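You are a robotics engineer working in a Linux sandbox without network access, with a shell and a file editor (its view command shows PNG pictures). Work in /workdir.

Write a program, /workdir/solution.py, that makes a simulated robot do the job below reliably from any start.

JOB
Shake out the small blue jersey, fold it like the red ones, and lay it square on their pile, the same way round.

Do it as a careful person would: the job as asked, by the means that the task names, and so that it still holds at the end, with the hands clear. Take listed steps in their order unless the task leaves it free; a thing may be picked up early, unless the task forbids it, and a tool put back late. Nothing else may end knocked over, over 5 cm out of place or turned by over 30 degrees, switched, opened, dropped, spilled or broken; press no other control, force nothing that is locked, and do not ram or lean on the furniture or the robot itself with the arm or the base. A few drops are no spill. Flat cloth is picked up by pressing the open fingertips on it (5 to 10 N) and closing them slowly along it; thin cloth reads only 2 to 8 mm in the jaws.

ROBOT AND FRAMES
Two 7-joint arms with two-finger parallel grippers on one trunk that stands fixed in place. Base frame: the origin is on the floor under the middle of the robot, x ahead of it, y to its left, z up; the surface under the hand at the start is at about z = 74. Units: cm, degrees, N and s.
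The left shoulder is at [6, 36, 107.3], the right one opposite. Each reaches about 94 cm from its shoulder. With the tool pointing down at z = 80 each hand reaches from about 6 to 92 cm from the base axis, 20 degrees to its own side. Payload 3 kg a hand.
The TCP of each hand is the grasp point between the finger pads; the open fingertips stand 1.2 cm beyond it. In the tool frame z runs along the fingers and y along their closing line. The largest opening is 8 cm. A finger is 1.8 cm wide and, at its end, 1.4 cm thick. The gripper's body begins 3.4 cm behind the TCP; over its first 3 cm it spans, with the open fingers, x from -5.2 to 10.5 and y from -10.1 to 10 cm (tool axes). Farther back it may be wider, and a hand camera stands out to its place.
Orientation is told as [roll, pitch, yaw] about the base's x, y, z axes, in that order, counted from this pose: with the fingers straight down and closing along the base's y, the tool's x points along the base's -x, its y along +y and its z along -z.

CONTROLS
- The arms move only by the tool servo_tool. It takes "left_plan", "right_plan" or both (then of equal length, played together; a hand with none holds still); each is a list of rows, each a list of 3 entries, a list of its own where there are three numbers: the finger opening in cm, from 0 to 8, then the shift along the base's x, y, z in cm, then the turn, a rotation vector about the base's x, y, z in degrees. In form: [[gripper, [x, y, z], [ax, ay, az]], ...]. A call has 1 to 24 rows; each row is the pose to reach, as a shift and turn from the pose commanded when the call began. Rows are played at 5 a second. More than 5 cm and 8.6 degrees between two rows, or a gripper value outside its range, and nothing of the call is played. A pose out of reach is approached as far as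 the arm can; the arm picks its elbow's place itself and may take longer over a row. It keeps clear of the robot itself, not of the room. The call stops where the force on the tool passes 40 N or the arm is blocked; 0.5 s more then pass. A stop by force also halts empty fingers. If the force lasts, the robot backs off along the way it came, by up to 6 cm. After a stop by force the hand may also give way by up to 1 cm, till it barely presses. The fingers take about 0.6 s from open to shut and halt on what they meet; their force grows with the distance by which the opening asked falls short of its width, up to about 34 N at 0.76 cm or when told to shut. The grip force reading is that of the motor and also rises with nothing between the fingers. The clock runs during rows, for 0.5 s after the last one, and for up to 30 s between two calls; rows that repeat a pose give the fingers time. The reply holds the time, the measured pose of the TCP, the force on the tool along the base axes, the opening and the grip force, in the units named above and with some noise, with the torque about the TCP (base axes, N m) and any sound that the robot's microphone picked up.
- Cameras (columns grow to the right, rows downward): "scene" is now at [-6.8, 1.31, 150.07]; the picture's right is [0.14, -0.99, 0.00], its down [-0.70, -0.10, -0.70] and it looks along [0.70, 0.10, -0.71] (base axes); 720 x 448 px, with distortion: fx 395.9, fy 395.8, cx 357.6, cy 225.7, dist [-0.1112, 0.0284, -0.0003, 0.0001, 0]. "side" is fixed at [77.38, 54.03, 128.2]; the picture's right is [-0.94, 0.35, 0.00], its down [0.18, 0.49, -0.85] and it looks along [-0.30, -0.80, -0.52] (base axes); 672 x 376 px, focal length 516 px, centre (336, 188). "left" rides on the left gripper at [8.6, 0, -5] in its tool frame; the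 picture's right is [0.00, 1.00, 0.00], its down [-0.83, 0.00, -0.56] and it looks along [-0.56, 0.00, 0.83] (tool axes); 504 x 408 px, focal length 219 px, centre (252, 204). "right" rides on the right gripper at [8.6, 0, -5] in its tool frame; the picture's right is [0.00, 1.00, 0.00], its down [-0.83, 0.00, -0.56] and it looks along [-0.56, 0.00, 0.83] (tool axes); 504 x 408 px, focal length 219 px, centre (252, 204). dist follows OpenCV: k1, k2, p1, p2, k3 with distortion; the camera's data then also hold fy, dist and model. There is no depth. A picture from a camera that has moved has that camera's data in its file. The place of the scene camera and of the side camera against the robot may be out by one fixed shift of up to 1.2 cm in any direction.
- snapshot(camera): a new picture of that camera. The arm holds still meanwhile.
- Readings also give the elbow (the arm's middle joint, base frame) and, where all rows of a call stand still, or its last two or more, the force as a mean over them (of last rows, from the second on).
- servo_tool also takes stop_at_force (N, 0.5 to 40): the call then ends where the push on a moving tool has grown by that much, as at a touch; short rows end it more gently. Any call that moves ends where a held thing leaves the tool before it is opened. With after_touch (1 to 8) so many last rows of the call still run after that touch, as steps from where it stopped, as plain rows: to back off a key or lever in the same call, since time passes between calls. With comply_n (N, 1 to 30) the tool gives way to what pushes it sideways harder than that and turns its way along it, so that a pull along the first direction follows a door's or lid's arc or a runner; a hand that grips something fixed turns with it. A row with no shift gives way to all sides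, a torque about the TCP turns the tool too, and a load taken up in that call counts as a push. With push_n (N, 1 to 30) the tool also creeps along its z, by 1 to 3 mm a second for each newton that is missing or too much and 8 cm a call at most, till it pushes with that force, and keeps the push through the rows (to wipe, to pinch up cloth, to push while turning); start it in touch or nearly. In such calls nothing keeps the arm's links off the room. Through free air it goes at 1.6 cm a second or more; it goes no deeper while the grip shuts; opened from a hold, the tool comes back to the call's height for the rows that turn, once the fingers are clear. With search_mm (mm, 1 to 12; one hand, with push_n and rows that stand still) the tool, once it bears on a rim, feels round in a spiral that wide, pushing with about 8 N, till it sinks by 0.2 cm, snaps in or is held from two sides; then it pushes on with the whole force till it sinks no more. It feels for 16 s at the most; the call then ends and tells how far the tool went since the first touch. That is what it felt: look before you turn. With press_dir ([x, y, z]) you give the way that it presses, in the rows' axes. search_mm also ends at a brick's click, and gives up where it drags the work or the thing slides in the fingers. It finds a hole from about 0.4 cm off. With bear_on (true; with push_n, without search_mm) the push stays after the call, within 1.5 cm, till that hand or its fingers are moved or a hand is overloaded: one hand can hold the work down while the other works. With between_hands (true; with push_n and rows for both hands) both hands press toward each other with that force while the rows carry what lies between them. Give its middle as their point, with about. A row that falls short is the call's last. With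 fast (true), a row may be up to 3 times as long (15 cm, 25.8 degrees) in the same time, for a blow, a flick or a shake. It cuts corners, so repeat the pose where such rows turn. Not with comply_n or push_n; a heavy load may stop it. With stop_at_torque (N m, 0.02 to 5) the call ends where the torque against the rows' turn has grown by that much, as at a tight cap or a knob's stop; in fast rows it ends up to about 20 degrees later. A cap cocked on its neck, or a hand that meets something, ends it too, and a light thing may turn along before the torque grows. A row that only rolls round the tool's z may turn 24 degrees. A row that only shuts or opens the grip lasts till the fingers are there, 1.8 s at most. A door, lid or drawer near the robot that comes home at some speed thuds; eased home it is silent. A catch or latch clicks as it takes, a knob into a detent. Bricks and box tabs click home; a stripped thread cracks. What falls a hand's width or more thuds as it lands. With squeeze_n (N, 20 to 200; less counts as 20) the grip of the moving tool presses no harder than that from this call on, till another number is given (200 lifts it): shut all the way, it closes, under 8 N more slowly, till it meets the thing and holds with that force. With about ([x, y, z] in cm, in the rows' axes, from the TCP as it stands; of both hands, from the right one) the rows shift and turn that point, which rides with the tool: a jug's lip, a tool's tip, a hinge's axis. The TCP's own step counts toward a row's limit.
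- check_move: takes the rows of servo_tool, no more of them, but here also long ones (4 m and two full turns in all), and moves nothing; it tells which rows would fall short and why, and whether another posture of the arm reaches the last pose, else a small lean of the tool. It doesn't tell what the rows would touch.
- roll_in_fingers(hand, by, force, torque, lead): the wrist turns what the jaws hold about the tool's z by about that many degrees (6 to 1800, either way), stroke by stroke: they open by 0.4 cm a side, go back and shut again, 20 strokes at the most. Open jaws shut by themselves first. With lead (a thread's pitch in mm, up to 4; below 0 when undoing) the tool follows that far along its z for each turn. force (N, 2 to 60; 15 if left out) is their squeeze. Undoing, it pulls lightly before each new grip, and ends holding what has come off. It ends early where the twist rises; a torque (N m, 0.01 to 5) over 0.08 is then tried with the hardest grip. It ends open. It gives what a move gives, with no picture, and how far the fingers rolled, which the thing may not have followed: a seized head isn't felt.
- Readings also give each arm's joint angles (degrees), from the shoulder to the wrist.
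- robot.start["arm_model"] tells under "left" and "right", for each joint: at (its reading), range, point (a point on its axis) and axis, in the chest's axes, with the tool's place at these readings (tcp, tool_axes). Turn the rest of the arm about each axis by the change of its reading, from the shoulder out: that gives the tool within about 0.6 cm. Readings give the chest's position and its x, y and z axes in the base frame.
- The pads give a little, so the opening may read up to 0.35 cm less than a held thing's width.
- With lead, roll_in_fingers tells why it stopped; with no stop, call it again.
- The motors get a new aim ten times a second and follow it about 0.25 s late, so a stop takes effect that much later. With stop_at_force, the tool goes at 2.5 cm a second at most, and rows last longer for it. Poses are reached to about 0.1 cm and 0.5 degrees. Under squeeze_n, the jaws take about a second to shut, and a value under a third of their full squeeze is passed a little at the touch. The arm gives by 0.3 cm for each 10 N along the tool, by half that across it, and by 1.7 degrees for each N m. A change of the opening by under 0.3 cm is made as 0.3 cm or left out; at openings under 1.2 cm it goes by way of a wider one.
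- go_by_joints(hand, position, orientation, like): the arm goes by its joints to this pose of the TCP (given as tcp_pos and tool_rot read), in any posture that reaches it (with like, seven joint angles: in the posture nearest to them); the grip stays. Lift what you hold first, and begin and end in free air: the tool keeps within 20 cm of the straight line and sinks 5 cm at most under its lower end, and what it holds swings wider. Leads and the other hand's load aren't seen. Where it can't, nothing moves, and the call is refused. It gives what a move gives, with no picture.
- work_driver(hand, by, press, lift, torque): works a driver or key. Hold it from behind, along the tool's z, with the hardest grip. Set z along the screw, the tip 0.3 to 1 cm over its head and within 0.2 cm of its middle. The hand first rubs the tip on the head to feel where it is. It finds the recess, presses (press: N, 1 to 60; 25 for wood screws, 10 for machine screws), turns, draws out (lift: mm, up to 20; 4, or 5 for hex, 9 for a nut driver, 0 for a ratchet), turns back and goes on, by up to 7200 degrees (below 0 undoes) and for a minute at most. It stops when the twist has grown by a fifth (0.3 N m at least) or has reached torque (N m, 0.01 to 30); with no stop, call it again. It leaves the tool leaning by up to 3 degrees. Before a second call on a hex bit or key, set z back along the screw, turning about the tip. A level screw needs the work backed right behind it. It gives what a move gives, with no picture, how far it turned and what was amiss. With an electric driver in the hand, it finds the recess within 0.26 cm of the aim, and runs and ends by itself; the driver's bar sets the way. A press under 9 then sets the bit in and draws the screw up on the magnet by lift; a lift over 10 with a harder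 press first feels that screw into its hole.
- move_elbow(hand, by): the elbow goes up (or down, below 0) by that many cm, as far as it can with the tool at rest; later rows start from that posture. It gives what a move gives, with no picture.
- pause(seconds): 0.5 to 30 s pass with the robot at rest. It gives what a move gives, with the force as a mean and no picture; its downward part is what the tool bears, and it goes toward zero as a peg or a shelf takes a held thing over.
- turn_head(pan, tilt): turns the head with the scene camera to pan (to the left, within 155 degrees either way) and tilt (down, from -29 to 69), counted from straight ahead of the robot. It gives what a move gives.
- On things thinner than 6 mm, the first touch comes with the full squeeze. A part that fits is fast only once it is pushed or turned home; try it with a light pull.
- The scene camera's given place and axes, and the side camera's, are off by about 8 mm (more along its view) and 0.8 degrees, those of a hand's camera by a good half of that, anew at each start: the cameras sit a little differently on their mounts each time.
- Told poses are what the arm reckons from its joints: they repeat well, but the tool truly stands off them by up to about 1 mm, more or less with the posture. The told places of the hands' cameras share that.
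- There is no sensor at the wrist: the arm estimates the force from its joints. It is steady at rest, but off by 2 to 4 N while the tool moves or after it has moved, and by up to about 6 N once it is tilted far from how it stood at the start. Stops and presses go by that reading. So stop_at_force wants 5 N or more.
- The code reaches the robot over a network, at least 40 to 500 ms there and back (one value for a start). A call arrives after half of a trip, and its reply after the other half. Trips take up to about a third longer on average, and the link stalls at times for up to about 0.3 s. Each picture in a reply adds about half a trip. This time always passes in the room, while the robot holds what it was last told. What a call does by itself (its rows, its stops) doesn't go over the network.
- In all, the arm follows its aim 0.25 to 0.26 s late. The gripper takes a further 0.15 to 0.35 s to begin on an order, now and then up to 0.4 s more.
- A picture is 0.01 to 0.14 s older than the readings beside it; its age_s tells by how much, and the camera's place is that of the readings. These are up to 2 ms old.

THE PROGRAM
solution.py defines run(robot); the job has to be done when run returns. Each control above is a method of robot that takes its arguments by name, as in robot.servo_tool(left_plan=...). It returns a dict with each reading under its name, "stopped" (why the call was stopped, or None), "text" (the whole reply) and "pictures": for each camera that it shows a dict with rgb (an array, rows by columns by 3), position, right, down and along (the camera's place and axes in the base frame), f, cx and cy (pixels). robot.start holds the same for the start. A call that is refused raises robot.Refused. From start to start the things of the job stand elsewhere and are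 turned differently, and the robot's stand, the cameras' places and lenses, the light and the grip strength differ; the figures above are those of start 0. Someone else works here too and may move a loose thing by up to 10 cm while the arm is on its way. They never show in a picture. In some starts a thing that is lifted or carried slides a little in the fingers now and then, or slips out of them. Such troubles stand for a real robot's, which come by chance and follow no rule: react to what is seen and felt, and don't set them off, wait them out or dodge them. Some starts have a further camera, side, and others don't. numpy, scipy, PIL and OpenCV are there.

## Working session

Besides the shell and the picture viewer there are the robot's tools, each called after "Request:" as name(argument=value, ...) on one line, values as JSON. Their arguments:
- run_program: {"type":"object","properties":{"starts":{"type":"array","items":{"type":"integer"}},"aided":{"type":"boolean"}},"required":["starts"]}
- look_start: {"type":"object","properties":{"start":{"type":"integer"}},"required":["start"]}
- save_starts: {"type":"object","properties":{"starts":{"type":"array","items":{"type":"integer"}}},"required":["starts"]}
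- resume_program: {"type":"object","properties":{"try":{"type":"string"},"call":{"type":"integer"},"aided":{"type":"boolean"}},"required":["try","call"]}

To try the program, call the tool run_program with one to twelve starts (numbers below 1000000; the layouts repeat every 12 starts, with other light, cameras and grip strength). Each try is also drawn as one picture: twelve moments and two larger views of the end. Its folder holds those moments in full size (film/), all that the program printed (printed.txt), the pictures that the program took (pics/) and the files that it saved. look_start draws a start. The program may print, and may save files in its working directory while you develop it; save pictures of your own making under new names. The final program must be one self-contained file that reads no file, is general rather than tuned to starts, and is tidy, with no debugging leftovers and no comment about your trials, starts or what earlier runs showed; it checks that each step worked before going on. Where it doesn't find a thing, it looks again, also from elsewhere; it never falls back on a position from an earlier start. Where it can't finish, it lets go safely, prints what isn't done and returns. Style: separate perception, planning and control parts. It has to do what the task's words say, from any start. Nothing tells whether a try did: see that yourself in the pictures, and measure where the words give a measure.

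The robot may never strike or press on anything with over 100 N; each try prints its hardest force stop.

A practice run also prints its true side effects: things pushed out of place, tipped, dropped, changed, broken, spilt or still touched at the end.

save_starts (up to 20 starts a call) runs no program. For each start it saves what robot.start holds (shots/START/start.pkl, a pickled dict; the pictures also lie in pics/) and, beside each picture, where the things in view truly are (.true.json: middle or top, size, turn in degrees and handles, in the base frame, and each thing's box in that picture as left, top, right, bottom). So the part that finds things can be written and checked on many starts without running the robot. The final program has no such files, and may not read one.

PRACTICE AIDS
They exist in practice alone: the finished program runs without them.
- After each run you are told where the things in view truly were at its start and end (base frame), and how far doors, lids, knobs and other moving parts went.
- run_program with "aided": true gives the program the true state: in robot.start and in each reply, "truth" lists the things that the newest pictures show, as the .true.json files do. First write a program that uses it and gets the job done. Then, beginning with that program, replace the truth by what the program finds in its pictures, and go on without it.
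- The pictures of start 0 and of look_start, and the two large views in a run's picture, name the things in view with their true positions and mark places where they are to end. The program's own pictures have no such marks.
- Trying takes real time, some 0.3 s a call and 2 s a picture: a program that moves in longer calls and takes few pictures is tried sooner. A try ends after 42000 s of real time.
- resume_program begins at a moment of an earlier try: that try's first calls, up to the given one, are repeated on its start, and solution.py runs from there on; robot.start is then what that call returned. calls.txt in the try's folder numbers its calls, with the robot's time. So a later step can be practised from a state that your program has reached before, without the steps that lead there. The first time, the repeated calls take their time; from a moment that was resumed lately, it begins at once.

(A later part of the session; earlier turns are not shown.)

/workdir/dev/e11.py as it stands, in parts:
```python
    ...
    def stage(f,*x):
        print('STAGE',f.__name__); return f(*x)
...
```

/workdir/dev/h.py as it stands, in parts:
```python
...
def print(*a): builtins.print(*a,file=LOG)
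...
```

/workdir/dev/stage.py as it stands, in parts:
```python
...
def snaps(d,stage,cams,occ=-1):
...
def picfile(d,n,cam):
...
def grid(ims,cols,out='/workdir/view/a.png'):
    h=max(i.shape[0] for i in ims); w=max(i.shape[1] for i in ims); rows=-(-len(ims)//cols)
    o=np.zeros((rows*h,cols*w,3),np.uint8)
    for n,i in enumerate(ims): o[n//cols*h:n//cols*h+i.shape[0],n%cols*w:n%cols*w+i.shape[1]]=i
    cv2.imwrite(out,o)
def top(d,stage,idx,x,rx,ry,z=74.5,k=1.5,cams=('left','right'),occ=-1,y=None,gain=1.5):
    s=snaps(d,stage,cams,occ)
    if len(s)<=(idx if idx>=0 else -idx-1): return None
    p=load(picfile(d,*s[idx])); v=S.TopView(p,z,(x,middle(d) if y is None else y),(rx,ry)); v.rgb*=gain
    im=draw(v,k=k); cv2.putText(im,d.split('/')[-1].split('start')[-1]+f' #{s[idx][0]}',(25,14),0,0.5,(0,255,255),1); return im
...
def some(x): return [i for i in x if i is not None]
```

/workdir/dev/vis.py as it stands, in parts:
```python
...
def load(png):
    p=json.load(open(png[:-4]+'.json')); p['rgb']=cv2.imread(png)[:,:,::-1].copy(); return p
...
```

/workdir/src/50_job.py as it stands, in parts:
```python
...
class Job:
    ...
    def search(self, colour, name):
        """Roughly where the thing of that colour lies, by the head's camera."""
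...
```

```bash
cd /workdir; awk '/  #64 /{p=1} /STAGE fold_in_half/{exit} p' keep/023/56/log.txt | grep -E "STAGE| R \[.*J\[" | sed -E 's/F\[[^]]*\] //g; s/ r=[0-9]+//; s/ +/ /g; s/ L \[.* R \[/ R [/' | cut -c1-150 | head -70; sed -n 1,30p keep/023/56/log.txt | grep -E " R \[.*J\[" | sed -E 's/F\[[^]]*\] //g; s/ r=[0-9]+//; s/ +/ /g; s/ L \[.* R \[/ R [/'; python3 - <<'E'
import pickle,numpy as np
np.set_printoptions(precision=2,suppress=True)
s=pickle.load(open('/workdir/shots/56/start.pkl','rb'))
print(s['arm_model']['right']); print(s['right_joint angles'],s['left_joint angles'])
E
```

```text
 #64 t=138.5 n=2 R [ 36.3 -33.8 75.4] [ 0. -0. 44.] w0.62 g3.1 J[ 26. 19. -6. 160. 76. 2. -99.] E[ 23. -29. 134.] 
 #65 t=146.0 n=24 R [ 52. -3.9 133.9] [-8. -7. 91.] w0.43 g26.8 J[ 69. -3. -33. 85. -0. 87. -54.] E[ 12. -33. 139.] 
 #66 t=148.0 n=6 R [ 52. -28. 128.] [ 0. -0. 90.] w0.43 g27.0 J[ 65. -23. -43. 104. -15. 93. -67.] E[ 8. -44. 139.] 
STAGE shake_out 
 #73 t=163.0 n=13 R [ 57.9 -33.1 120. ] [ 0. -0. 90.] w0.43 g26.6 J[ 64. -14. -55. 108. -12. 80. -78.] E[ 11. -42. 139.] 
 #74 t=167.0 n=12 R [ 58.1 -32.9 119.9] [ 0. 0. 90.] w0.43 g27.4 J[ 66. -14. -56. 108. -12. 81. -77.] E[ 11. -42. 139.] 
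 #75 t=171.1 n=16 R [ 37.9 -33.1 77.5] [ 0. -0. 90.] w0.43 g26.6 J[ 48. 16. -28. 162. 62. 8. -131.] E[ 19. -27. 136.] 
 #76 t=174.8 n=3 R [ 38. -33. 84.5] [ 0. -0. 90.] w4.02 g0.0 J[ 114. 37. -91. 164. 69. 41. -131.] E[ 6. -15. 132.] 
STAGE lay_flat 
 #77 t=176.8 n=6 R [ 47.7 -0. 110.4] [ -0. 20. -180.] w8.0 g0.1 J[ 137. 45. -105. 125. 40. 56. -166.] E[ -4. -16. 131.] 
 #79 t=182.0 n=8 R [ 66.2 -10.2 84. ] [-0. 0. 44.] w3.0 g0.1 J[ 78. 69. -70. 98. 70. 69. -56.] E[ 20. -8. 116.] 
 #80 t=183.4 n=2 R [ 66.3 -10.3 76.7] [ 0. -0. 44.] w3.0 g0.1 J[ 74. 74. -64. 95. 75. 64. -58.] E[ 22. -8. 113.] 
 #82 t=186.6 n=3 R [ 66.3 -10.3 75.5] [ 0. -0. 44.] w3.0 g0.2 J[ 74. 75. -63. 95. 75. 62. -58.] E[ 22. -8. 112.] 
 #83 t=188.2 n=2 R [ 66.3 -10.3 75.5] [ 0. -0. 44.] w0.31 g26.7 J[ 74. 75. -63. 95. 75. 62. -58.] E[ 22. -8. 112.] 
 #84 t=195.1 n=24 R [ 76.5 -10.2 78. ] [ 0. 0. 45.] w0.31 g27.0 J[ 54. 78. -60. 66. 66. 69. -49.] E[ 30. -14. 110.] 
 #85 t=196.4 n=1 R [ 79. -10.3 77.2] [ 0. 0. 45.] w0.31 g27.2 J[ 47. 82. -59. 55. 64. 70. -45.] E[ 33. -17. 107.] 
 #86 t=198.3 n=3 R [ 79. -10.2 84.3] [ 0. 0. 45.] w3.0 g0.0 J[ 50. 77. -64. 58. 64. 76. -47.] E[ 32. -16. 111.] 
STAGE see_flat 
 #87 t=201.0 n=8 R [ 56.7 0. 111.3] [ -0. 20. 180.] w8.0 g0.1 J[ 117. 36. -91. 112. 33. 54. -165.] E[ 5. -16. 133.] 
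STAGE smooth <(25420, 2)> 
 #90 t=205.3 n=9 R [ 42.8 -17.7 84.5] [-0. -0. 33.] w3.51 g0.1 J[118. 55. -82. 148. 76. 57. -56.] E[ 1. -9. 124.] 
 #91 t=206.5 n=2 R [ 42.8 -17.6 77.2] [ 0. 0. 33.] w3.51 g0.0 J[108. 58. -68. 144. 87. 52. -61.] E[ 4. -6. 121.] 
 #93 t=210.1 n=4 R [ 42.8 -17.6 75.3] [ 0. 0. 33.] w3.51 g0.1 J[106. 60. -64. 142. 89. 51. -62.] E[ 5. -6. 120.] 
 #94 t=212.6 n=2 R [ 42.8 -17.6 75.3] [ 0. 0. 33.] w0.43 g26.9 J[106. 60. -64. 143. 89. 51. -62.] E[ 5. -6. 120.] 
 #95 t=216.0 n=12 R [ 65.6 -35.2 79.9] [ -0. 0. 114.] w0.43 g27.2 J[ 61. 64. -65. 111. 72. 59. -154.] E[ 27. -14. 118.] 
 #97 t=219.1 n=8 R [ 45.7 -26.8 78. ] [ 0. 0. 59.] w0.43 g27.3 J[ 96. 57. -69. 145. 85. 52. -100.] E[ 11. -7. 122.] 
 #99 t=221.6 n=3 R [ 45.8 -26.8 85. ] [ 0. -0. 59.] w4.02 g0.1 J[105. 53. -83. 148. 74. 56. -95.] E[ 7. -9. 125.] 
STAGE see_flat 
 #100 t=224.3 n=8 R [ 56.7 -0. 111.4] [ 0. 20. 180.] w8.0 g0.0 J[ 116. 42. -93. 111. 40. 57. -169.] E[ 4. -14. 131.] 
STAGE tuck right <(26991, 2)> 8.1 
 #104 t=228.9 n=5 R [ 74.6 -12.6 84.5] [ 0. -0. -180.] w3.0 g0.1 J[ 56. 63. -54. 79. 53. 65. -186.] E[ 29. -15. 117.] 
 #105 t=230.3 n=2 R [ 74.8 -12.8 77.2] [ 0. 0. -180.] w3.0 g0.1 J[ 53. 70. -50. 77. 56. 59. -187.] E[ 30. -15. 113.] 
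 #106 t=231.9 n=4 R [ 74.8 -12.8 75.4] [ 0. 0. -180.] w3.0 g0.2 J[ 52. 71. -49. 75. 56. 58. -187.] E[ 30. -15. 112.] 
 #107 t=238.0 n=2 R [ 74.8 -12.7 75.4] [ 0. -0. -180.] w0.47 g8.1 J[ 52. 71. -48. 75. 56. 58. -186.] E[ 30. -15. 112.] 
 #108 t=240.0 n=5 R [74.7 -6.2 76.3] [ 0. 0. -180.] w0.47 g8.9 J[ 53. 73. -48. 67. 54. 61. -179.] E[ 30. -14. 111.] 
 #110 t=242.7 n=4 R [74.7 -4.7 83.5] [ 0. 0. -180.] w2.46 g0.1 J[ 56. 68. -52. 68. 53. 67. -177.] E[ 29. -14. 114.] 
STAGE tuck left <(26991, 2)> 8.1 
 #111 t=244.8 n=6 R [ 52. -30. 105.9] [ 0. -0. 90.] w2.46 g0.1 J[ 105. 50. -111. 132. 48. 77. -119.] E[ 8. -12. 130.] 
STAGE see_back 
 #119 t=258.6 n=7 R [ 57.7 -1. 108.4] [ 0. 20. 180.] w8.0 g0.0 J[ 113. 44. -90. 113. 43. 54. -172.] E[ 5. -13. 130.] 
STAGE fold_sleeve left End(tip=array([48.4, 26.2]), inward=array([ 0.7, -0.7])) 8.1 
 #121 t=261.3 n=6 R [ 52. -30. 106.] [-0. -0. 90.] w8.0 g0.1 J[ 106. 50. -111. 132. 48. 77. -119.] E[ 7. -12. 130.] 
STAGE see_back 
 #139 t=287.9 n=7 R [ 58.1 -1. 108.3] [ -0. 20. 180.] w8.0 g0.1 J[ 112. 44. -90. 112. 44. 54. -172.] E[ 5. -12. 130.] 
STAGE tuck left <(17681, 2)> 8.1 
STAGE fold_sleeve right End(tip=array([ 46.2, -25.6]), inward=array([0.9, 0.4])) 8.1 
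 #142 t=292.4 n=9 R [ 48.5 -24.7 84.5] [ 0. 0. 21.] w3.51 g0.1 J[102. 61. -81. 142. 78. 62. -56.] E[ 8. -7. 122.] 
 #143 t=293.6 n=2 R [ 48.5 -24.6 77.2] [ 0. 0. 21.] w3.51 g0.1 J[ 95. 64. -69. 139. 87. 58. -59.] E[ 11. -6. 118.] 
 #144 t=295.7 n=4 R [ 48.6 -24.6 75.4] [ 0. 0. 21.] w3.51 g0.1 J[ 93. 65. -66. 138. 90. 56. -60.] E[ 12. -6. 118.] stopped in row 4 (right hand): the 
 #145 t=297.3 n=2 R [ 48.6 -24.7 75.4] [ 0. 0. 21.] w0.43 g27.0 J[ 93. 65. -66. 138. 90. 56. -60.] E[ 12. -6. 118.] 
 #146 t=300.9 n=14 R [ 68.3 -29.7 82.4] [ -0. 0. 125.] w0.39 g26.9 J[ 63. 65. -67. 105. 70. 63. -157.] E[ 26. -13. 118.] 
 #148 t=305.1 n=14 R [67.9 6.7 81.5] [ 0. -0. -155.] w0.39 g26.9 J[ 67. 72. -55. 68. 57. 68. -193.] E[ 24. -10. 113.] 
 #150 t=306.9 n=2 R [67.8 8.7 79.5] [ -0. 0. -155.] w0.39 g27.3 J[ 66. 75. -53. 63. 57. 67. -190.] E[ 25. -10. 111.] 
 #153 t=309.6 n=3 R [73.9 9.8 79.5] [ -1. 9. -155.] w0.39 g26.5 J[ 55. 81. -51. 46. 57. 62. -187.] E[ 30. -13. 107.] 
 #156 t=312.1 n=2 R [76.4 11.6 79.5] [ -3. 20. -156.] w0.39 g26.9 J[ 55. 83. -49. 46. 61. 49. -189.] E[ 29. -13. 106.] 
 #159 t=315.1 n=4 R [80.3 3. 77.1] [ -2. 18. -160.] w0.39 g26.7 J[ 50. 84. -50. 47. 63. 50. -191.] E[ 32. -16. 105.] 
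 #161 t=317.4 n=3 R [80.3 2.9 84. ] [ -2. 18. -160.] w3.98 g0.1 J[ 54. 77. -54. 53. 63. 54. -193.] E[ 30. -14. 110.] 
STAGE see_back 
 #162 t=319.3 n=5 R [ 58.4 -1.2 108.4] [ -0. 20. 180.] w8.0 g0.0 J[ 112. 48. -92. 112. 49. 57. -175.] E[ 5. -11. 128.] 
STAGE tuck right <(13257, 2)> 8.1 
 #1 t=2.1 n=6 R [ 52.1 -30. 106. ] [ 0. 0. 90.] w8.0 g0.1 J[ 12. -13. -5. 135. -2. 58. -81.] E[ 7. -36. 140.] 
 #4 t=6.3 n=6 R [ 58.6 -50.7 100.4] [ 0. 20. -180.] w8.0 g0.1 J[ 32. -3. -48. 138. 8. 25. -203.] E[ 12. -39. 139.] 
 #6 t=8.4 n=3 R [ 69. -39.7 100.3] [ -0. 20. -180.] w8.0 g0.0 J[ 36. 14. -40. 121. 20. 29. -198.] E[ 20. -32. 136.] 
 #8 t=10.7 n=3 R [ 61. -50.9 100.4] [ 0. 20. -180.] w8.0 g0.1 J[ 29. 2. -44. 134. 15. 26. -208.] E[ 15. -38. 139.] 
 #10 t=13.9 n=8 R [ 45.5 0. 111.4] [ -0. 20. 180.] w8.0 g0.0 J[ 41. -11. 4. 129. -18. 49. -124.] E[ 7. -34. 140.] 
{'at': [5.31, -11.59, 4.83, 131.11, 1.07, 60.43, 9.46], 'range': [[-164.0, 164.0], [-99.0, 99.0], [-164.0, 164.0], [6.0, 174.0], [-164.0, 164.0], [-33.0, 179.0], [-209.0, 119.0]], 'point': [[6.0, -36.0, 0.0], [6.0, -36.0, 0.0], [-0.32, -36.59, 30.96], [7.63, -35.15, 32.61], [44.57, -28.81, 20.84], [44.57, -28.81, 20.84], [53.25, -27.36, 10.15]], 'axis': [[0.0, 0.0, 1.0], [-0.0926, 0.9957, 0.0], [-0.2001, -0.0186, 0.9796], [-0.1744, 0.9845, -0.0169], [0.858, 0.1435, -0.4932], [-0.1654, 0.9862, -0.0007], [0.0004, -0.0006, -1.0]], 'slides': [False, False, False, False, False, False, False], 'tcp': [53.25, -27.37, 0.15], 'tool_axes': [[-1.0, -0.0011, -0.0004], [-0.0011, 1.0, -0.0006], [0.0004, -0.0006, -1.0]]}
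[5.3, -11.6, 4.8, 131.1, 1.1, 60.4, 9.5] [18.9, 14.1, 4.3, 95.5, -1.1, 70.3, 23.5]
```

```bash
cd /workdir; cat > /tmp/a.py <<'E'
exec(open('/workdir/dev/stage.py').read())
ims=[]
for d,occ in (('/workdir/runs/023_start56',0),('/workdir/runs/021_start45',0),('/workdir/runs/023_start58',0),('/workdir/runs/023_start55',0)):
    ims.append(top(d,'take_cuffs',0,68,15,15,k=2.5,occ=occ,gain=1.3,y={'56':-9,'45':2,'58':4,'55':3}[d[-2:]]))
    ims.append(top(d,'lay_flat',0,52,22,38,k=1.7,occ=occ,gain=1.3))
grid(some(ims),2)
E
python3 /tmp/a.py
```

```text
(no output)
```

View /workdir/view/a.png

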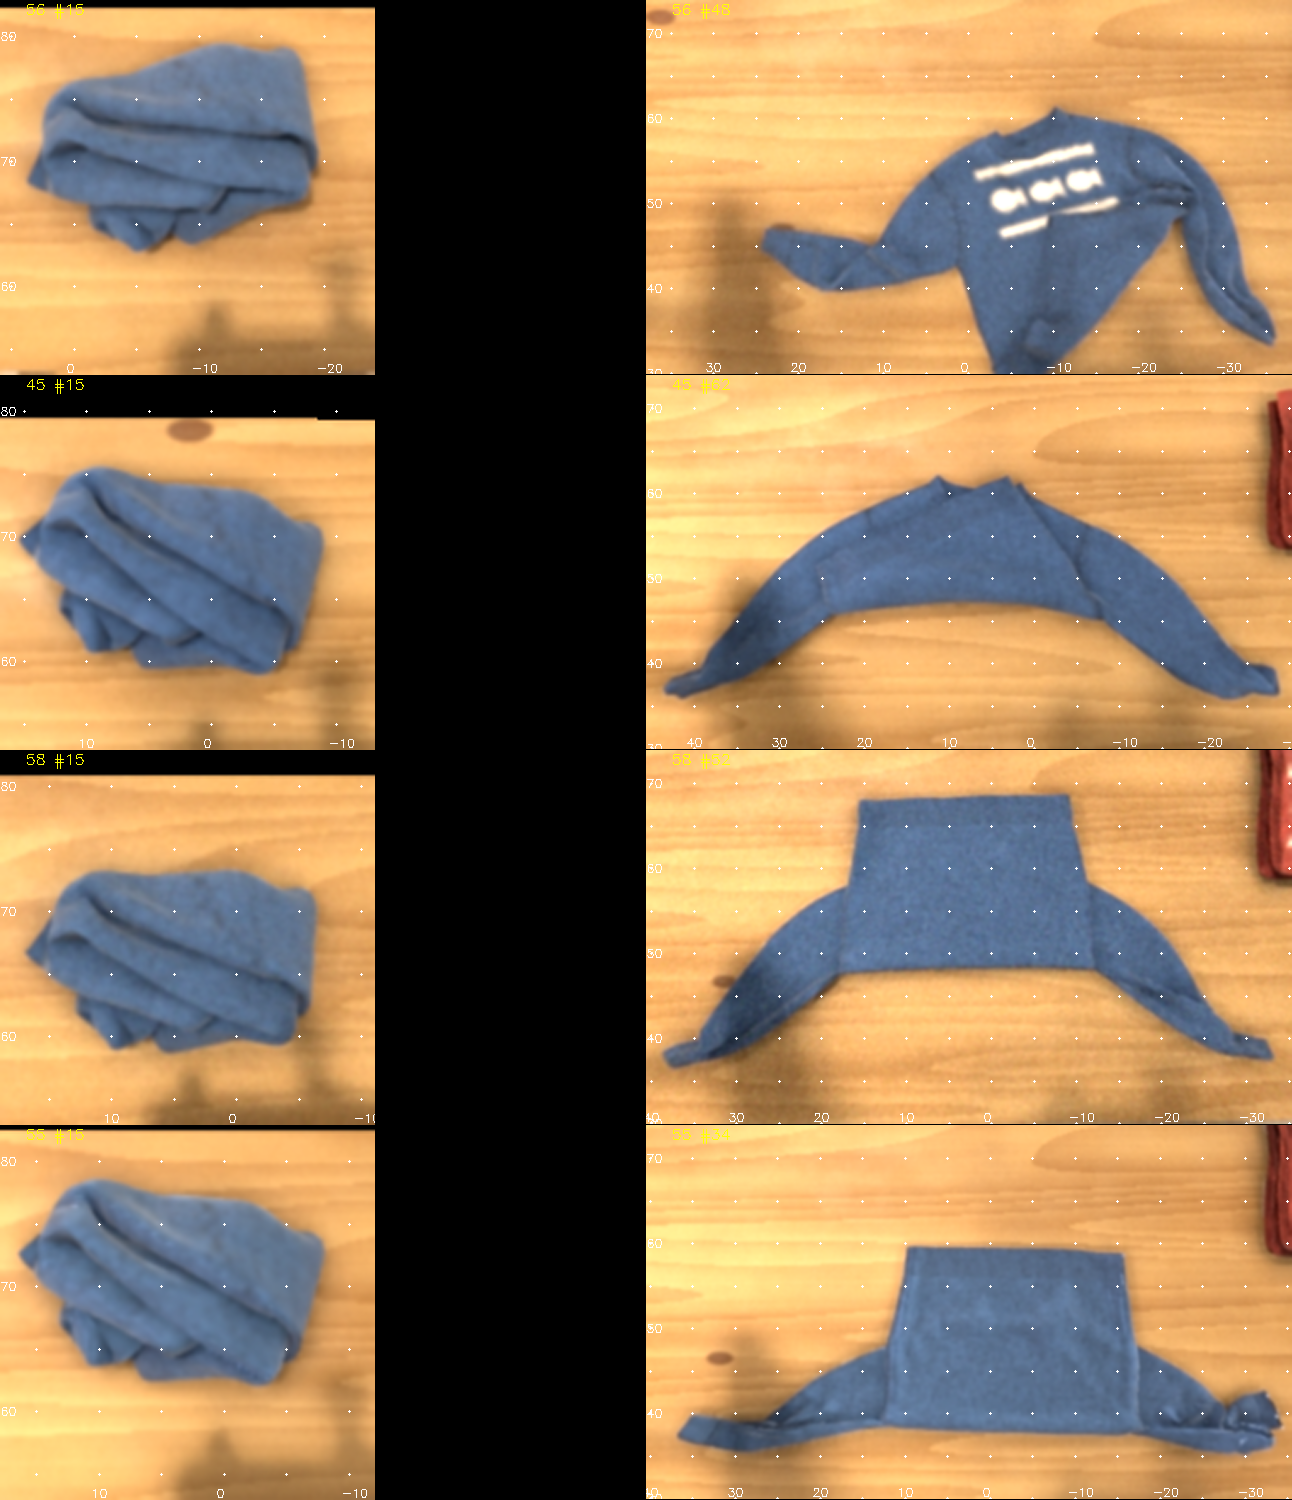

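```bash
cd /workdir; cat > /tmp/a.py <<'E'
import re,glob,numpy as np
PILE={0:-40.6,1:-35.6,2:-50.6,3:-40.6,4:-40.6,5:-50.6,6:-35.6,7:-40.6,8:-50.6,9:-35.6,10:-40.6,11:-50.6}
for d in sorted(glob.glob('/workdir/keep/0[12][139]/*')):
    k=int(d.split('/')[-1]); wall=PILE[k%12]-20
    t=open(d+'/log.txt').read().split('\n'); st='';o=[];tr=[];last={}
    at={}
    for l in t:
        if l.startswith('STAGE'):
            st=l.split()[1]
            if st in('fold_sleeve','fetch_pile','lay_flat') and 'R' in last: at[st[:6]]=f"R{last['R'][1][0]:.0f}/{last['R'][1][2]:.0f},L{last['L'][1][0]:.0f}/{last['L'][1][2]:.0f}"
        for m in re.finditer(r"([LR]) \[([^\]]*)\] \[([^\]]*)\] F\[[^\]]*\] w(\S+) g\S+ J\[([^\]]*)\] E\[([^\]]*)\]",l):
            last[m[1]]=(np.array(m[2].split(),float),np.array(m[5].split(),float),float(m[4]))
            if m[1]=='R': o.append((np.array(m[6].split(),float)[1]-wall,l.split()[0],st,np.array(m[2].split(),float),np.array(m[5].split(),float)))
        m=re.search(r"-> trail \[End\(tip=array\(\[ *([-\d.]+), *([-\d.]+) *\]\).*(True|False)",l)
        if m:
            h=[h for h in 'LR' if last[h][2]<2][0]; tr.append(f"{h}{last[h][0][2]-74:.0f}:{abs(last[h][0][1]-float(m[2])):.0f}")
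    b=min(o,key=lambda x:x[0])
    print(d[-6:],f"clear {b[0]:.0f}",b[1],b[2][:8],b[3].round(),b[4][:3],' '.join(tr),*at.values())
E
python3 /tmp/a.py
```

```text
019/24 clear 10 #177 put_asid [ 52. -27. 106.] [-98.  32. 116.] R54:13 L27:25 R54:26 R-53/74,L-20/23 R33/-20,L8/36 R17/20,L-38/32
019/25 clear 17 #131 fetch_pi [ 63. -47.  80.] [-6. 30. -5.] R54:14 R40/-22,L-4/-6 R38/-20,L3/42 R27/13,L-42/30
019/26 clear 23 #144 see_pack [42. -4. 90.] [132. -47. -97.] R54:14 R29/-27,L20/-16 R24/-16,L12/34 R10/24,L-40/38
019/27 clear 17 #226 see_stac [ 62. -41. 104.] [-110.   14.  106.] L54:18 R18/-8,L22/-24 R15/-4,L13/30 R10/27,L-27/22
019/28 clear 22 #26 take_cuf [ 52. -25. 114.] [ 34. -16. -19.] R40:24 L54:24 R40/-32,L14/-17 R36/-23,L8/37 R24/12,L-51/44
019/29 clear 20 #170 see_stac [ 66. -51. 104.] [-89.  26.  79.] R54:20 R22/-19,L22/-19 R22/-14,L14/32 R9/26,L-30/29
019/30 clear 18 #53 tuck [ 52. -22. 106.] [ 40. -12. -22.] R54:13 R48/-32,L5/-16 R40/-22,L5/35 R26/14,L-38/27
019/31 clear 22 #65 tuck [ 52. -27. 106.] [ 36. -14. -24.] R54:26 R38/-31,L-2/2 R36/-24,L7/41 R20/16,L-46/40
019/32 clear 31 #90 tuck [ 52. -30. 106.] [ 36. -15. -28.] R54:16 L54:37 L54:35 R34/-33,L3/3 R39/-30,L11/34 R22/11,L-55/52
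019/33 clear 14 #186 see_stac [ 56. -36. 104.] [ 38. -17. -39.] R54:13 R48/-33,L-4/-5 R46/-28,L5/37 R28/11,L-39/28
019/34 clear 19 #148 tuck [ 52. -27. 106.] [ 54. -17. -40.] R54:28 R52/-47,L-46/54 R69/-30,L-50/43
019/35 clear 32 #22 take_cuf [ 52. -28. 128.] [ 28. -16. -16.] R27:16 L27:13 R32/-30,L3/3 R28/-20,L12/37
021/36 clear 22 #64 fold_sle [ 52. -26. 106.] [ 35. -14. -22.]  R34/-24,L14/-17 R49/-9,L-21/16 R28/8,L-41/34
021/37 clear 16 #139 fetch_pi [ 62. -47.  80.] [-8. 30. -3.]  R35/-18,L6/-16 R42/1,L-28/18 R25/15,L-34/23
021/38 clear 31 #124 fetch_pi [ 67. -62.  77.] [ -1.  49. -25.] R54:16 R33/-32,L25/-23 R44/-7,L-27/26 R21/13,L-41/38
021/39 clear 21 #165 see_stac [ 62. -40. 104.] [ 53.  -8. -58.] R54:13 R38/-30,L12/-16 R48/-9,L-33/27 R29/6,L-40/33
021/40 clear 23 #22 take_cuf [ 52. -25. 128.] [ 35. -15. -18.] R54:16 R38/-30,L6/-8 R47/-8,L-34/29 R25/11,L-37/31
021/41 clear 25 #188 return_p [ 66. -50. 100.] [-70.  17.  57.] R54:16 R31/-29,L21/-18 R47/-10,L-39/37 R27/5,L-45/42
021/42 clear 19 #4 survey [ 60. -36. 100.] [ 13.  -3. -14.] R54:13 R41/-24,L5/-16 R47/-4,L-34/23 R33/6,L-41/30
021/43 clear 22 #22 take_cuf [ 52. -26. 128.] [ 34. -16. -18.] R54:14 R36/-30,L1/0 R50/-12,L-35/30 R29/5,L-55/49
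021/44 clear 30 #22 take_cuf [ 52. -28. 128.] [ 44. -18. -28.]  R43/-44,L17/-13 R54/-18,L-29/28 R27/4,L-43/40
021/45 clear 18 #4 survey [ 55. -36. 100.] [ 14. -12. -14.] R40:16 R54:30 R42/-25,L20/-32
021/46 clear 21 #57 tuck [ 52. -27. 106.] [ 40. -15. -28.] R54:14 R41/-35,L14/-15 R53/-15,L-50/44 R37/-4,L-111/115
021/47 clear 31 #54 tuck [ 52. -30. 106.] [ 36. -15. -27.]  R35/-33,L4/1 R50/-14,L-34/33 R29/3,L-45/43
023/48 clear 12 #162 see_pack [38. -4. 90.] [131. -48. -94.] R54:12 R40/-32,L13/-15 R41/-2,L-45/39 R23/12,L-43/38
023/49 clear 10 #183 see_stac [ 56. -36. 104.] [ 53. -23. -54.] R54:18 R47/-31,L7/-17 R48/-6,L-60/48 R35/3,L-50/39
023/50 clear 22 #176 see_pack [38. -4. 90.] [129. -46. -94.] R54:14 R37/-36,L3/3 R43/-6,L-46/44 R26/6,L-47/44
023/51 clear 17 #170 see_stac [ 61. -40. 104.] [ 63. -15. -67.] R54:14 R34/-26,L13/-15 R46/-6,L-46/40 R28/7,L-47/40
023/52 clear 22 #54 tuck [ 52. -27. 106.] [ 34. -14. -22.]  R37/-30,L14/-15 R47/-10,L-39/34 R28/5,L-41/36
023/53 clear 31 #176 see_stac [ 67. -50. 104.] [-25.   8.  12.] R54:19 R30/-28,L3/2 R47/-12,L-37/35 R24/8,L-33/32
023/54 clear 19 #22 take_cuf [ 52. -20. 128.] [ 37. -12. -15.]  R41/-24,L7/-18 R40/2,L-50/38 R29/10,L-42/31
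023/55 clear 21 #153 fetch_pi [ 68. -55.  77.] [ -3.  45. -15.] R54:13 R39/-33,L3/-3 R38/2,L-56/50 R20/17,L-46/41
023/56 clear 16 #51 clear_up [ 61. -51. 100.] [ 79. -33. -93.] R40:20 L54:13 R114/-91,L18/-14 R112/-90,L-105/114 R69/-44,L-95/111
023/57 clear 14 #172 see_stac [ 57. -35. 104.] [ 43. -16. -42.] R54:18 R54/-36,L-3/-8 R63/-22,L-52/39 R42/-5,L-52/40
023/58 clear 22 #22 take_cuf [ 52. -25. 128.] [ 36. -15. -19.] L54:36 R36/-29,L6/-6 R38/0,L-66/58 R24/11,L-47/41
023/59 clear 22 #171 see_stac [ 66. -50. 104.] [-87.  21.  75.] R54:17 R27/-24,L5/-0 R22/15,L-34/33 R7/28,L-31/29
```

```bash
cd /workdir; ls keep/023/56/film; awk '/STAGE take_cuffs/{p=1} /STAGE clear_up/{exit} p' keep/023/56/log.txt | grep -E "snap|blue jersey|trail" | sed -E "s/'corners.*'top_z/top_z/" | cut -c1-260; cat > /tmp/a.py <<'E'
exec(open('/workdir/dev/stage.py').read())
d='/workdir/runs/023_start56'
ims=[cv2.imread(picfile(d,n,c)) for n,c in snaps(d,'take_cuffs',('left','right'),0)[1:]]
for f in sorted(glob.glob(d+'/film/*'))[1:4]: ims.append(cv2.resize(cv2.imread(f),(504,378)))
grid(ims,3)
E
python3 /tmp/a.py
```

```text
00_0s.png
01_17s.png
02_46s.png
03_83s.png
04_113s.png
05_146s.png
06_185s.png
07_225s.png
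08_278s.png
09_313s.png
10_397s.png
11_469s.png
  #13 snap scene
       blue jersey {'centre': [70.9, -9.1, 76.2], top_z': 80.3, 'own_corners': [[64.7, -9.5, 74.2], [64.4, -3.9, 74.2], [73.3, -6.4, 75.4], [78.1, -10.8, 75.7]], 'lies_open': 0.2, 'neck': [72.4, 3.0, 74.2]}
  #15 snap right
       blue jersey {'centre': [70.9, -9.1, 76.2], top_z': 80.3, 'own_corners': [[64.7, -9.5, 74.2], [64.4, -3.9, 74.2], [73.3, -6.4, 75.4], [78.1, -10.8, 75.7]], 'lies_open': 0.2, 'neck': [72.4, 3.0, 74.2]}
  #24 snap left
       blue jersey {'centre': [52.3, -26.4, 98.0], top_z': 128.3, 'own_corners': [[56.7, -17.6, 74.6], [53.7, -29.0, 125.0], [48.3, -24.8, 110.4], [57.9, -27.4, 82.3]], 'lies_open': 0.09, 'neck': [52.4, -21.1, 96.1]}
  #28 snap left
       blue jersey {'centre': [52.2, -21.8, 87.2], top_z': 114.4, 'own_corners': [[55.2, -22.4, 74.5], [53.7, -29.1, 110.9], [52.7, -23.0, 96.1], [58.0, -17.5, 74.2]], 'lies_open': 0.17, 'neck': [60.5, -26.1, 82.6]}
  -> trail [End(tip=array([52.3, -8.6]), inward=array([-0.1, -1. ])), False]
  #38 snap right
       blue jersey {'centre': [51.9, 37.5, 100.0], top_z': 128.6, 'own_corners': [[53.5, 38.0, 85.4], [48.9, 27.8, 74.3], [47.5, 36.5, 88.0], [52.3, 43.7, 98.9]], 'lies_open': 0.12, 'neck': [49.9, 38.4, 91.8]}
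  -> trail [End(tip=array([50.4, 27.3]), inward=array([0.2, 1. ])), True]
  #48 snap right
       blue jersey {'centre': [44.9, -9.6, 74.6], top_z': 77.0, 'own_corners': [[45.6, 24.0, 74.6], [33.7, -34.6, 74.8], [58.2, -22.5, 74.1], [51.3, 7.1, 74.1]], 'lies_open': 0.66, 'neck': [58.8, -6.0, 74.5]}
```

View /workdir/view/a.png

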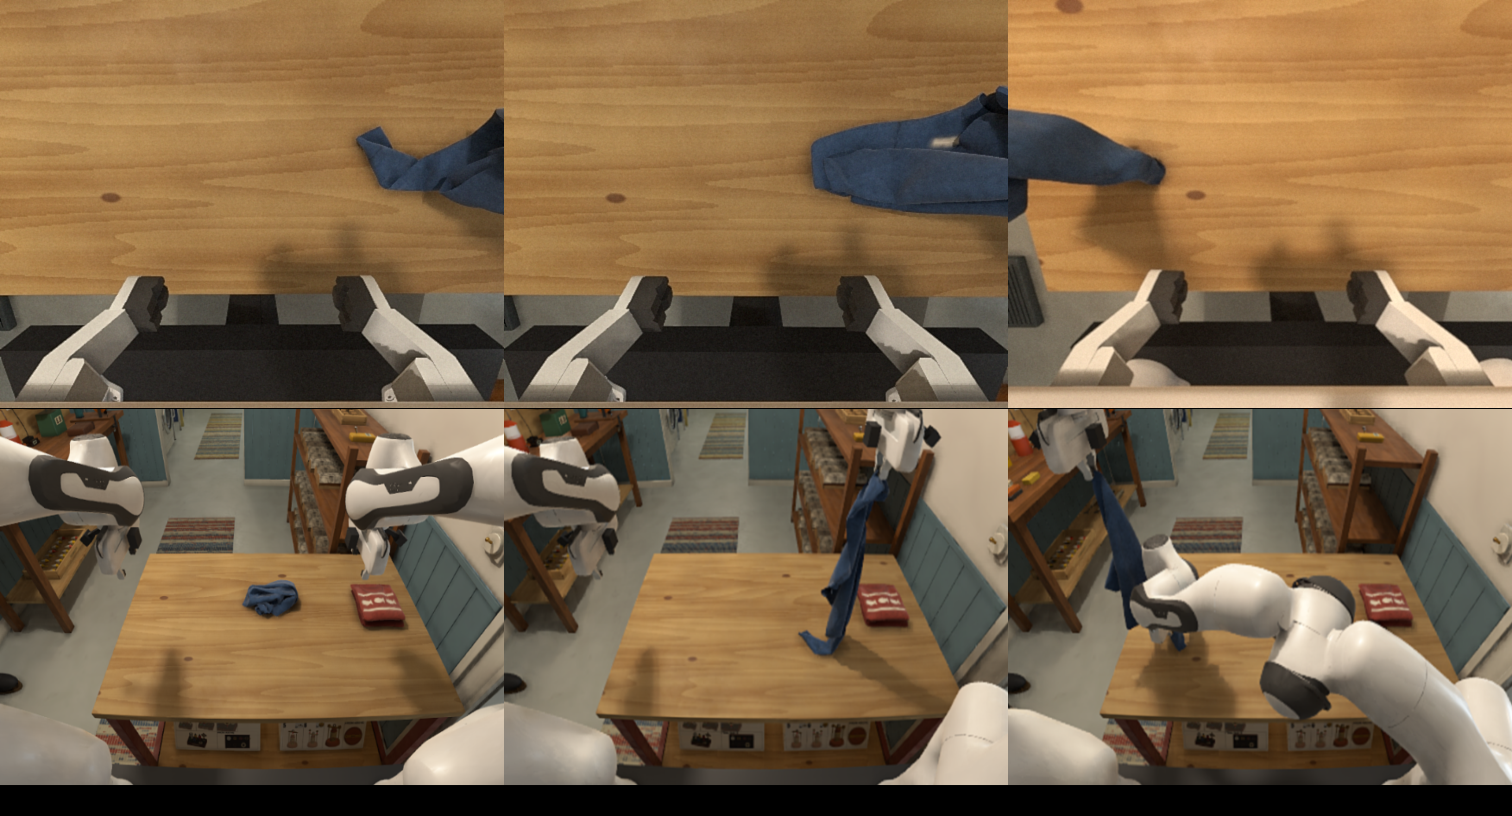

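```bash
cd /workdir; for k in 023/49 023/57 023/48 019/33; do echo "== $k"; awk '/STAGE fetch_pile/{p=1} p' keep/$k/log.txt | grep -E "STAGE| R \[.*J\[" | sed -E 's/F\[[^]]*\] //g; s/ r=[0-9]+//; s/ +/ /g; s/ L \[.* R \[/ R [/; s/ w[0-9.]+ g[0-9.]+//' | cut -c1-125 | tail -22 | head -19; done
```

```text
== 023/49
 #164 t=350.3 n=5 R [ 66.2 7. 100.3] [ 0. 20. -180.] J[ 66. 35. -35. 92. 10. 43. -148.] E[ 20. -16. 129.] 
 #166 t=353.4 n=6 R [65.1 0.3 87.1] [-12. -10. 94.] J[ 63. 41. -34. 103. 45. 33. -91.] E[ 22. -15. 127.] 
 #167 t=354.9 n=2 R [65. 0.3 79.7] [-12. -10. 94.] J[ 58. 48. -27. 101. 50. 27. -95.] E[ 24. -14. 123.] 
 #169 t=360.6 n=9 R [65.1 0.3 76.2] [-12. -10. 94.] J[ 55. 52. -24. 99. 51. 24. -97.] E[ 26. -14. 121.] stopped in row 9 (rig
 #170 t=363.2 n=5 R [66.6 0.5 76.3] [-13. -10. 95.] J[ 54. 53. -24. 95. 50. 25. -96.] E[ 26. -14. 120.] 
 #171 t=368.6 n=18 R [36. -0.9 82.7] [ 1. -10. 94.] J[ 82. 16. -29. 145. 47. 20. -84.] E[ 12. -21. 136.] 
 #173 t=371.4 n=10 R [36. -0.9 81.9] [ 1. -10. 94.] J[ 81. 17. -27. 144. 49. 19. -86.] E[ 12. -20. 135.] stopped in row 6 (ri
 #174 t=373.6 n=4 R [36. -1.1 89.8] [ 1. -10. 94.] J[ 87. 2. -38. 148. 20. 25. -63.] E[ 11. -29. 139.] 
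STAGE see_stack 
 #175 t=375.9 n=6 R [ 35. 5.9 104.4] [ -0. 20. -180.] J[ 90. -10. -30. 136. -32. 47. -100.] E[ 10. -35. 140.] 
STAGE return_pile {'laden': True}
 #177 t=379.1 n=7 R [41.4 13.2 88.8] [ 0. 25. 90.] J[ 86. 40. -34. 95. 7. 72. -38.] E[ 12. -11. 127.] 
 #178 t=384.9 n=24 R [41.5 18.8 80. ] [ 0. 25. 90.] J[ 81. 56. -29. 78. 12. 72. -36.] E[ 14. -7. 119.] 
 #179 t=387.5 n=8 R [41.4 18.8 75.8] [-0. 25. 90.] J[ 80. 60. -27. 76. 12. 70. -36.] E[ 15. -6. 116.] 
 #180 t=393.2 n=24 R [ 57.7 -19.9 75.9] [ 0. 25. 110.] J[ 60. 42. -36. 125. -3. 24. -77.] E[ 23. -16. 126.] 
 #181 t=395.0 n=4 R [ 62.3 -25.4 75.8] [-0. 25. 90.] J[ 52. 47. -36. 114. 3. 35. -70.] E[ 27. -17. 124.] 
 #182 t=396.9 n=4 R [ 62.4 -22.9 89. ] [-0. 25. 90.] J[ 61. 32. -45. 115. -2. 49. -69.] E[ 22. -20. 131.] 
STAGE see_stack 
 #183 t=399.2 n=6 R [ 55.9 -36. 104.3] [ 0. 20. 180.] J[ 53. -23. -54. 144. -33. 34. -156.] E[ 7. -46. 138.] 
== 023/57
 #153 t=259.4 n=5 R [ 66.5 8.3 100.3] [ 0. 20. 180.] J[ 54. 33. -20. 88. -2. 44. -139.] E[ 22. -18. 129.] 
 #155 t=261.5 n=6 R [65.5 1.8 87. ] [-12. -10. 94.] J[ 52. 38. -21. 102. 30. 29. -82.] E[ 24. -18. 127.] 
 #156 t=262.7 n=2 R [65.6 1.7 79.8] [-12. -10. 94.] J[ 49. 46. -17. 99. 35. 24. -86.] E[ 26. -16. 123.] 
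 #158 t=267.6 n=9 R [65.5 1.8 76.3] [-12. -10. 94.] J[ 47. 50. -14. 97. 36. 21. -86.] E[ 27. -16. 121.] stopped in row 9 (rig
 #159 t=269.8 n=5 R [67.1 1.8 76.5] [-12. -10. 94.] J[ 46. 52. -15. 94. 35. 23. -86.] E[ 28. -16. 121.] 
 #160 t=274.3 n=17 R [39.7 1.1 83.2] [ 0. -10. 92.] J[ 65. 18. -15. 139. 35. 19. -73.] E[ 15. -21. 135.] 
 #162 t=276.1 n=10 R [39.7 1.2 82.1] [ 0. -10. 92.] J[ 64. 19. -14. 139. 37. 18. -75.] E[ 16. -21. 134.] stopped in row 6 (ri
 #163 t=278.4 n=4 R [39.8 1.1 90.1] [ 0. -10. 92.] J[ 68. 7. -21. 141. 21. 27. -62.] E[ 13. -26. 138.] 
STAGE see_stack 
 #164 t=280.3 n=6 R [ 39.1 7.8 104.3] [ -0. 20. -180.] J[ 74. -3. -18. 130. -25. 44. -107.] E[ 10. -31. 139.] 
STAGE return_pile {'laden': True}
 #166 t=282.7 n=7 R [45.4 14.8 88.9] [ 0. 25. 90.] J[ 73. 43. -22. 84. 1. 76. -37.] E[ 17. -11. 125.] 
 #167 t=288.1 n=24 R [45.4 20.4 79.9] [ 0. 25. 90.] J[ 70. 61. -18. 64. 3. 78. -33.] E[ 19. -7. 116.] 
 #168 t=290.3 n=8 R [45.4 20.4 76. ] [ 0. 25. 90.] J[ 69. 65. -17. 62. 3. 75. -33.] E[ 20. -7. 113.] 
 #169 t=295.8 n=24 R [ 59.4 -18.9 75.9] [ 0. 25. 106.] J[ 52. 41. -29. 120. -12. 29. -67.] E[ 25. -18. 126.] 
 #170 t=297.1 n=4 R [ 63.2 -24.7 75.9] [ 0. 25. 90.] J[ 45. 45. -30. 112. -5. 37. -65.] E[ 28. -20. 125.] 
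 #171 t=298.5 n=4 R [ 63.2 -22.2 88.9] [ 0. 25. 90.] J[ 52. 30. -35. 113. -9. 51. -65.] E[ 23. -22. 131.] 
STAGE see_stack 
 #172 t=300.2 n=6 R [ 56.9 -34.9 104.3] [ 0. 20. -180.] J[ 43. -16. -42. 143. -22. 31. -163.] E[ 8. -42. 139.] 
== 023/48
 #152 t=280.2 n=5 R [ 65.8 2.8 100.4] [ -0. 20. 180.] J[ 164. -46. -114. 95. -65. 61. -110.] E[ 32. -36. 127.] 
 #154 t=282.2 n=6 R [64.6 -3.8 86.9] [-12. -10. 92.] J[ 156. -52. -122. 107. -63. 40. -26.] E[ 34. -41. 123.] 
 #155 t=283.3 n=2 R [64.7 -3.7 79.7] [-12. -10. 92.] J[ 157. -62. -124. 104. -75. 39. -20.] E[ 36. -42. 118.] 
 #157 t=288.2 n=9 R [64.7 -3.6 76.2] [-12. -10. 92.] J[ 157. -68. -125. 101. -82. 40. -18.] E[ 37. -42. 115.] stopped in row 
 #158 t=289.8 n=5 R [66.1 -3.6 76.4] [-12. -10. 92.] J[ 158. -69. -124. 99. -80. 41. -21.] E[ 38. -42. 114.] 
 #159 t=293.8 n=17 R [38. -3.6 82. ] [ 0. -10. 91.] J[ 142. -50. -111. 142. -77. 38. 2.] E[ 31. -46. 125.] 
 #161 t=295.1 n=10 R [38. -3.6 81.8] [ 0. -10. 91.] J[ 143. -50. -111. 142. -77. 38. 2.] E[ 32. -46. 125.] stopped in row 3 (
 #162 t=297.2 n=4 R [37.9 -3.7 89.7] [ 0. -10. 91.] J[131. -48. -94. 145. -64. 45. -5.] E[ 28. -49. 128.] 
STAGE see_stack 
 #163 t=299.1 n=6 R [ 37.4 2.9 104.4] [ 0. 20. -180.] J[138. -46. -72. 134. -67. 73. -82.] E[ 27. -44. 131.] 
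STAGE return_pile {'laden': True}
 #165 t=302.3 n=7 R [43.5 9.7 88.8] [-0. 25. 91.] J[ 98. 46. -52. 99. 19. 71. -50.] E[ 9. -9. 126.] 
 #166 t=307.7 n=24 R [43.4 15.2 79.9] [-0. 25. 91.] J[ 90. 59. -43. 85. 24. 70. -47.] E[ 11. -6. 119.] 
 #167 t=309.9 n=8 R [43.5 15.3 76. ] [-0. 25. 91.] J[ 89. 63. -42. 83. 26. 68. -47.] E[ 12. -5. 116.] 
 #168 t=315.2 n=24 R [ 61.4 -23.8 75.9] [ 0. 25. 115.] J[ 63. 49. -43. 122. 18. 22. -100.] E[ 24. -14. 123.] 
 #169 t=316.8 n=5 R [ 67.2 -30.7 75.9] [ 0. 25. 90.] J[ 53. 57. -45. 106. 21. 38. -87.] E[ 29. -16. 120.] 
 #170 t=318.2 n=4 R [ 67.1 -28.1 89. ] [-0. 25. 91.] J[ 63. 45. -56. 108. 15. 50. -87.] E[ 24. -16. 126.] 
STAGE see_stack 
 #171 t=320.1 n=6 R [ 61. -40.5 104.3] [ 0. 20. -180.] J[ 58. -11. -63. 136. -16. 30. -174.] E[ 11. -42. 139.] 
== 019/33
 #165 t=303.8 n=15 R [ 39.6 4.3 100.4] [ 0. 20. -180.] J[ 72. -4. -20. 136. -28. 38. -106.] E[ 10. -31. 139.] 
STAGE see_packet [74.4 6. ] 
 #167 t=306.6 n=5 R [ 68. 6.1 100.5] [ 0. 20. 180.] J[ 52. 33. -19. 89. -2. 44. -142.] E[ 23. -19. 130.] 
 #169 t=309.7 n=6 R [66.5 -0.8 86.9] [-12. -10. 95.] J[ 50. 38. -21. 103. 32. 29. -85.] E[ 25. -18. 128.] 
 #170 t=310.8 n=2 R [66.4 -0.8 79.7] [-12. -10. 95.] J[ 46. 45. -15. 101. 35. 23. -89.] E[ 27. -18. 124.] 
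 #172 t=316.1 n=11 R [66.4 -0.7 76.1] [-12. -10. 95.] J[ 44. 50. -13. 98. 36. 20. -90.] E[ 29. -17. 122.] stopped in row 10 (
 #173 t=317.8 n=5 R [68. -0.8 76.2] [-12. -10. 95.] J[ 43. 51. -13. 95. 35. 22. -89.] E[ 29. -17. 121.] 
 #174 t=322.1 n=18 R [39.8 -2. 83.8] [ 0. -10. 92.] J[ 62. 14. -14. 144. 34. 19. -75.] E[ 15. -23. 136.] 
 #176 t=324.7 n=10 R [39.7 -1.9 82. ] [ 0. -10. 92.] J[ 60. 17. -11. 143. 39. 16. -80.] E[ 16. -22. 135.] stopped in row 8 (l
 #177 t=326.9 n=4 R [39.7 -2. 89.9] [ 0. -10. 92.] J[ 64. 4. -19. 146. 20. 25. -64.] E[ 13. -28. 138.] 
STAGE see_stack 
 #178 t=329.0 n=6 R [ 39.4 4.6 104.3] [ 0. 20. -180.] J[ 68. -7. -13. 134. -26. 44. -108.] E[ 9. -33. 140.] 
STAGE return_pile {'laden': True}
 #180 t=331.5 n=7 R [45.6 11.6 88.9] [ 0. 25. 91.] J[ 69. 37. -17. 92. -5. 72. -36.] E[ 17. -13. 128.] 
 #181 t=337.1 n=24 R [45.5 16.5 79.4] [ 0. 25. 91.] J[ 68. 54. -15. 78. -2. 70. -34.] E[ 19. -9. 120.] 
 #182 t=339.1 n=7 R [45.6 16.5 75.9] [ 0. 25. 91.] J[ 67. 58. -14. 76. -2. 68. -33.] E[ 20. -8. 118.] 
 #183 t=344.6 n=24 R [ 59.7 -21.6 75.9] [ 0. 25. 103.] J[ 47. 40. -27. 120. -16. 30. -64.] E[ 26. -20. 127.] 
 #184 t=345.9 n=3 R [ 62.5 -25.9 75.9] [-0. 25. 91.] J[ 41. 42. -26. 114. -11. 35. -62.] E[ 29. -21. 126.] 
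 #185 t=347.4 n=4 R [ 62.5 -23.5 88.8] [-0. 25. 91.] J[ 47. 27. -30. 116. -14. 49. -62.] E[ 23. -24. 132.] 
```

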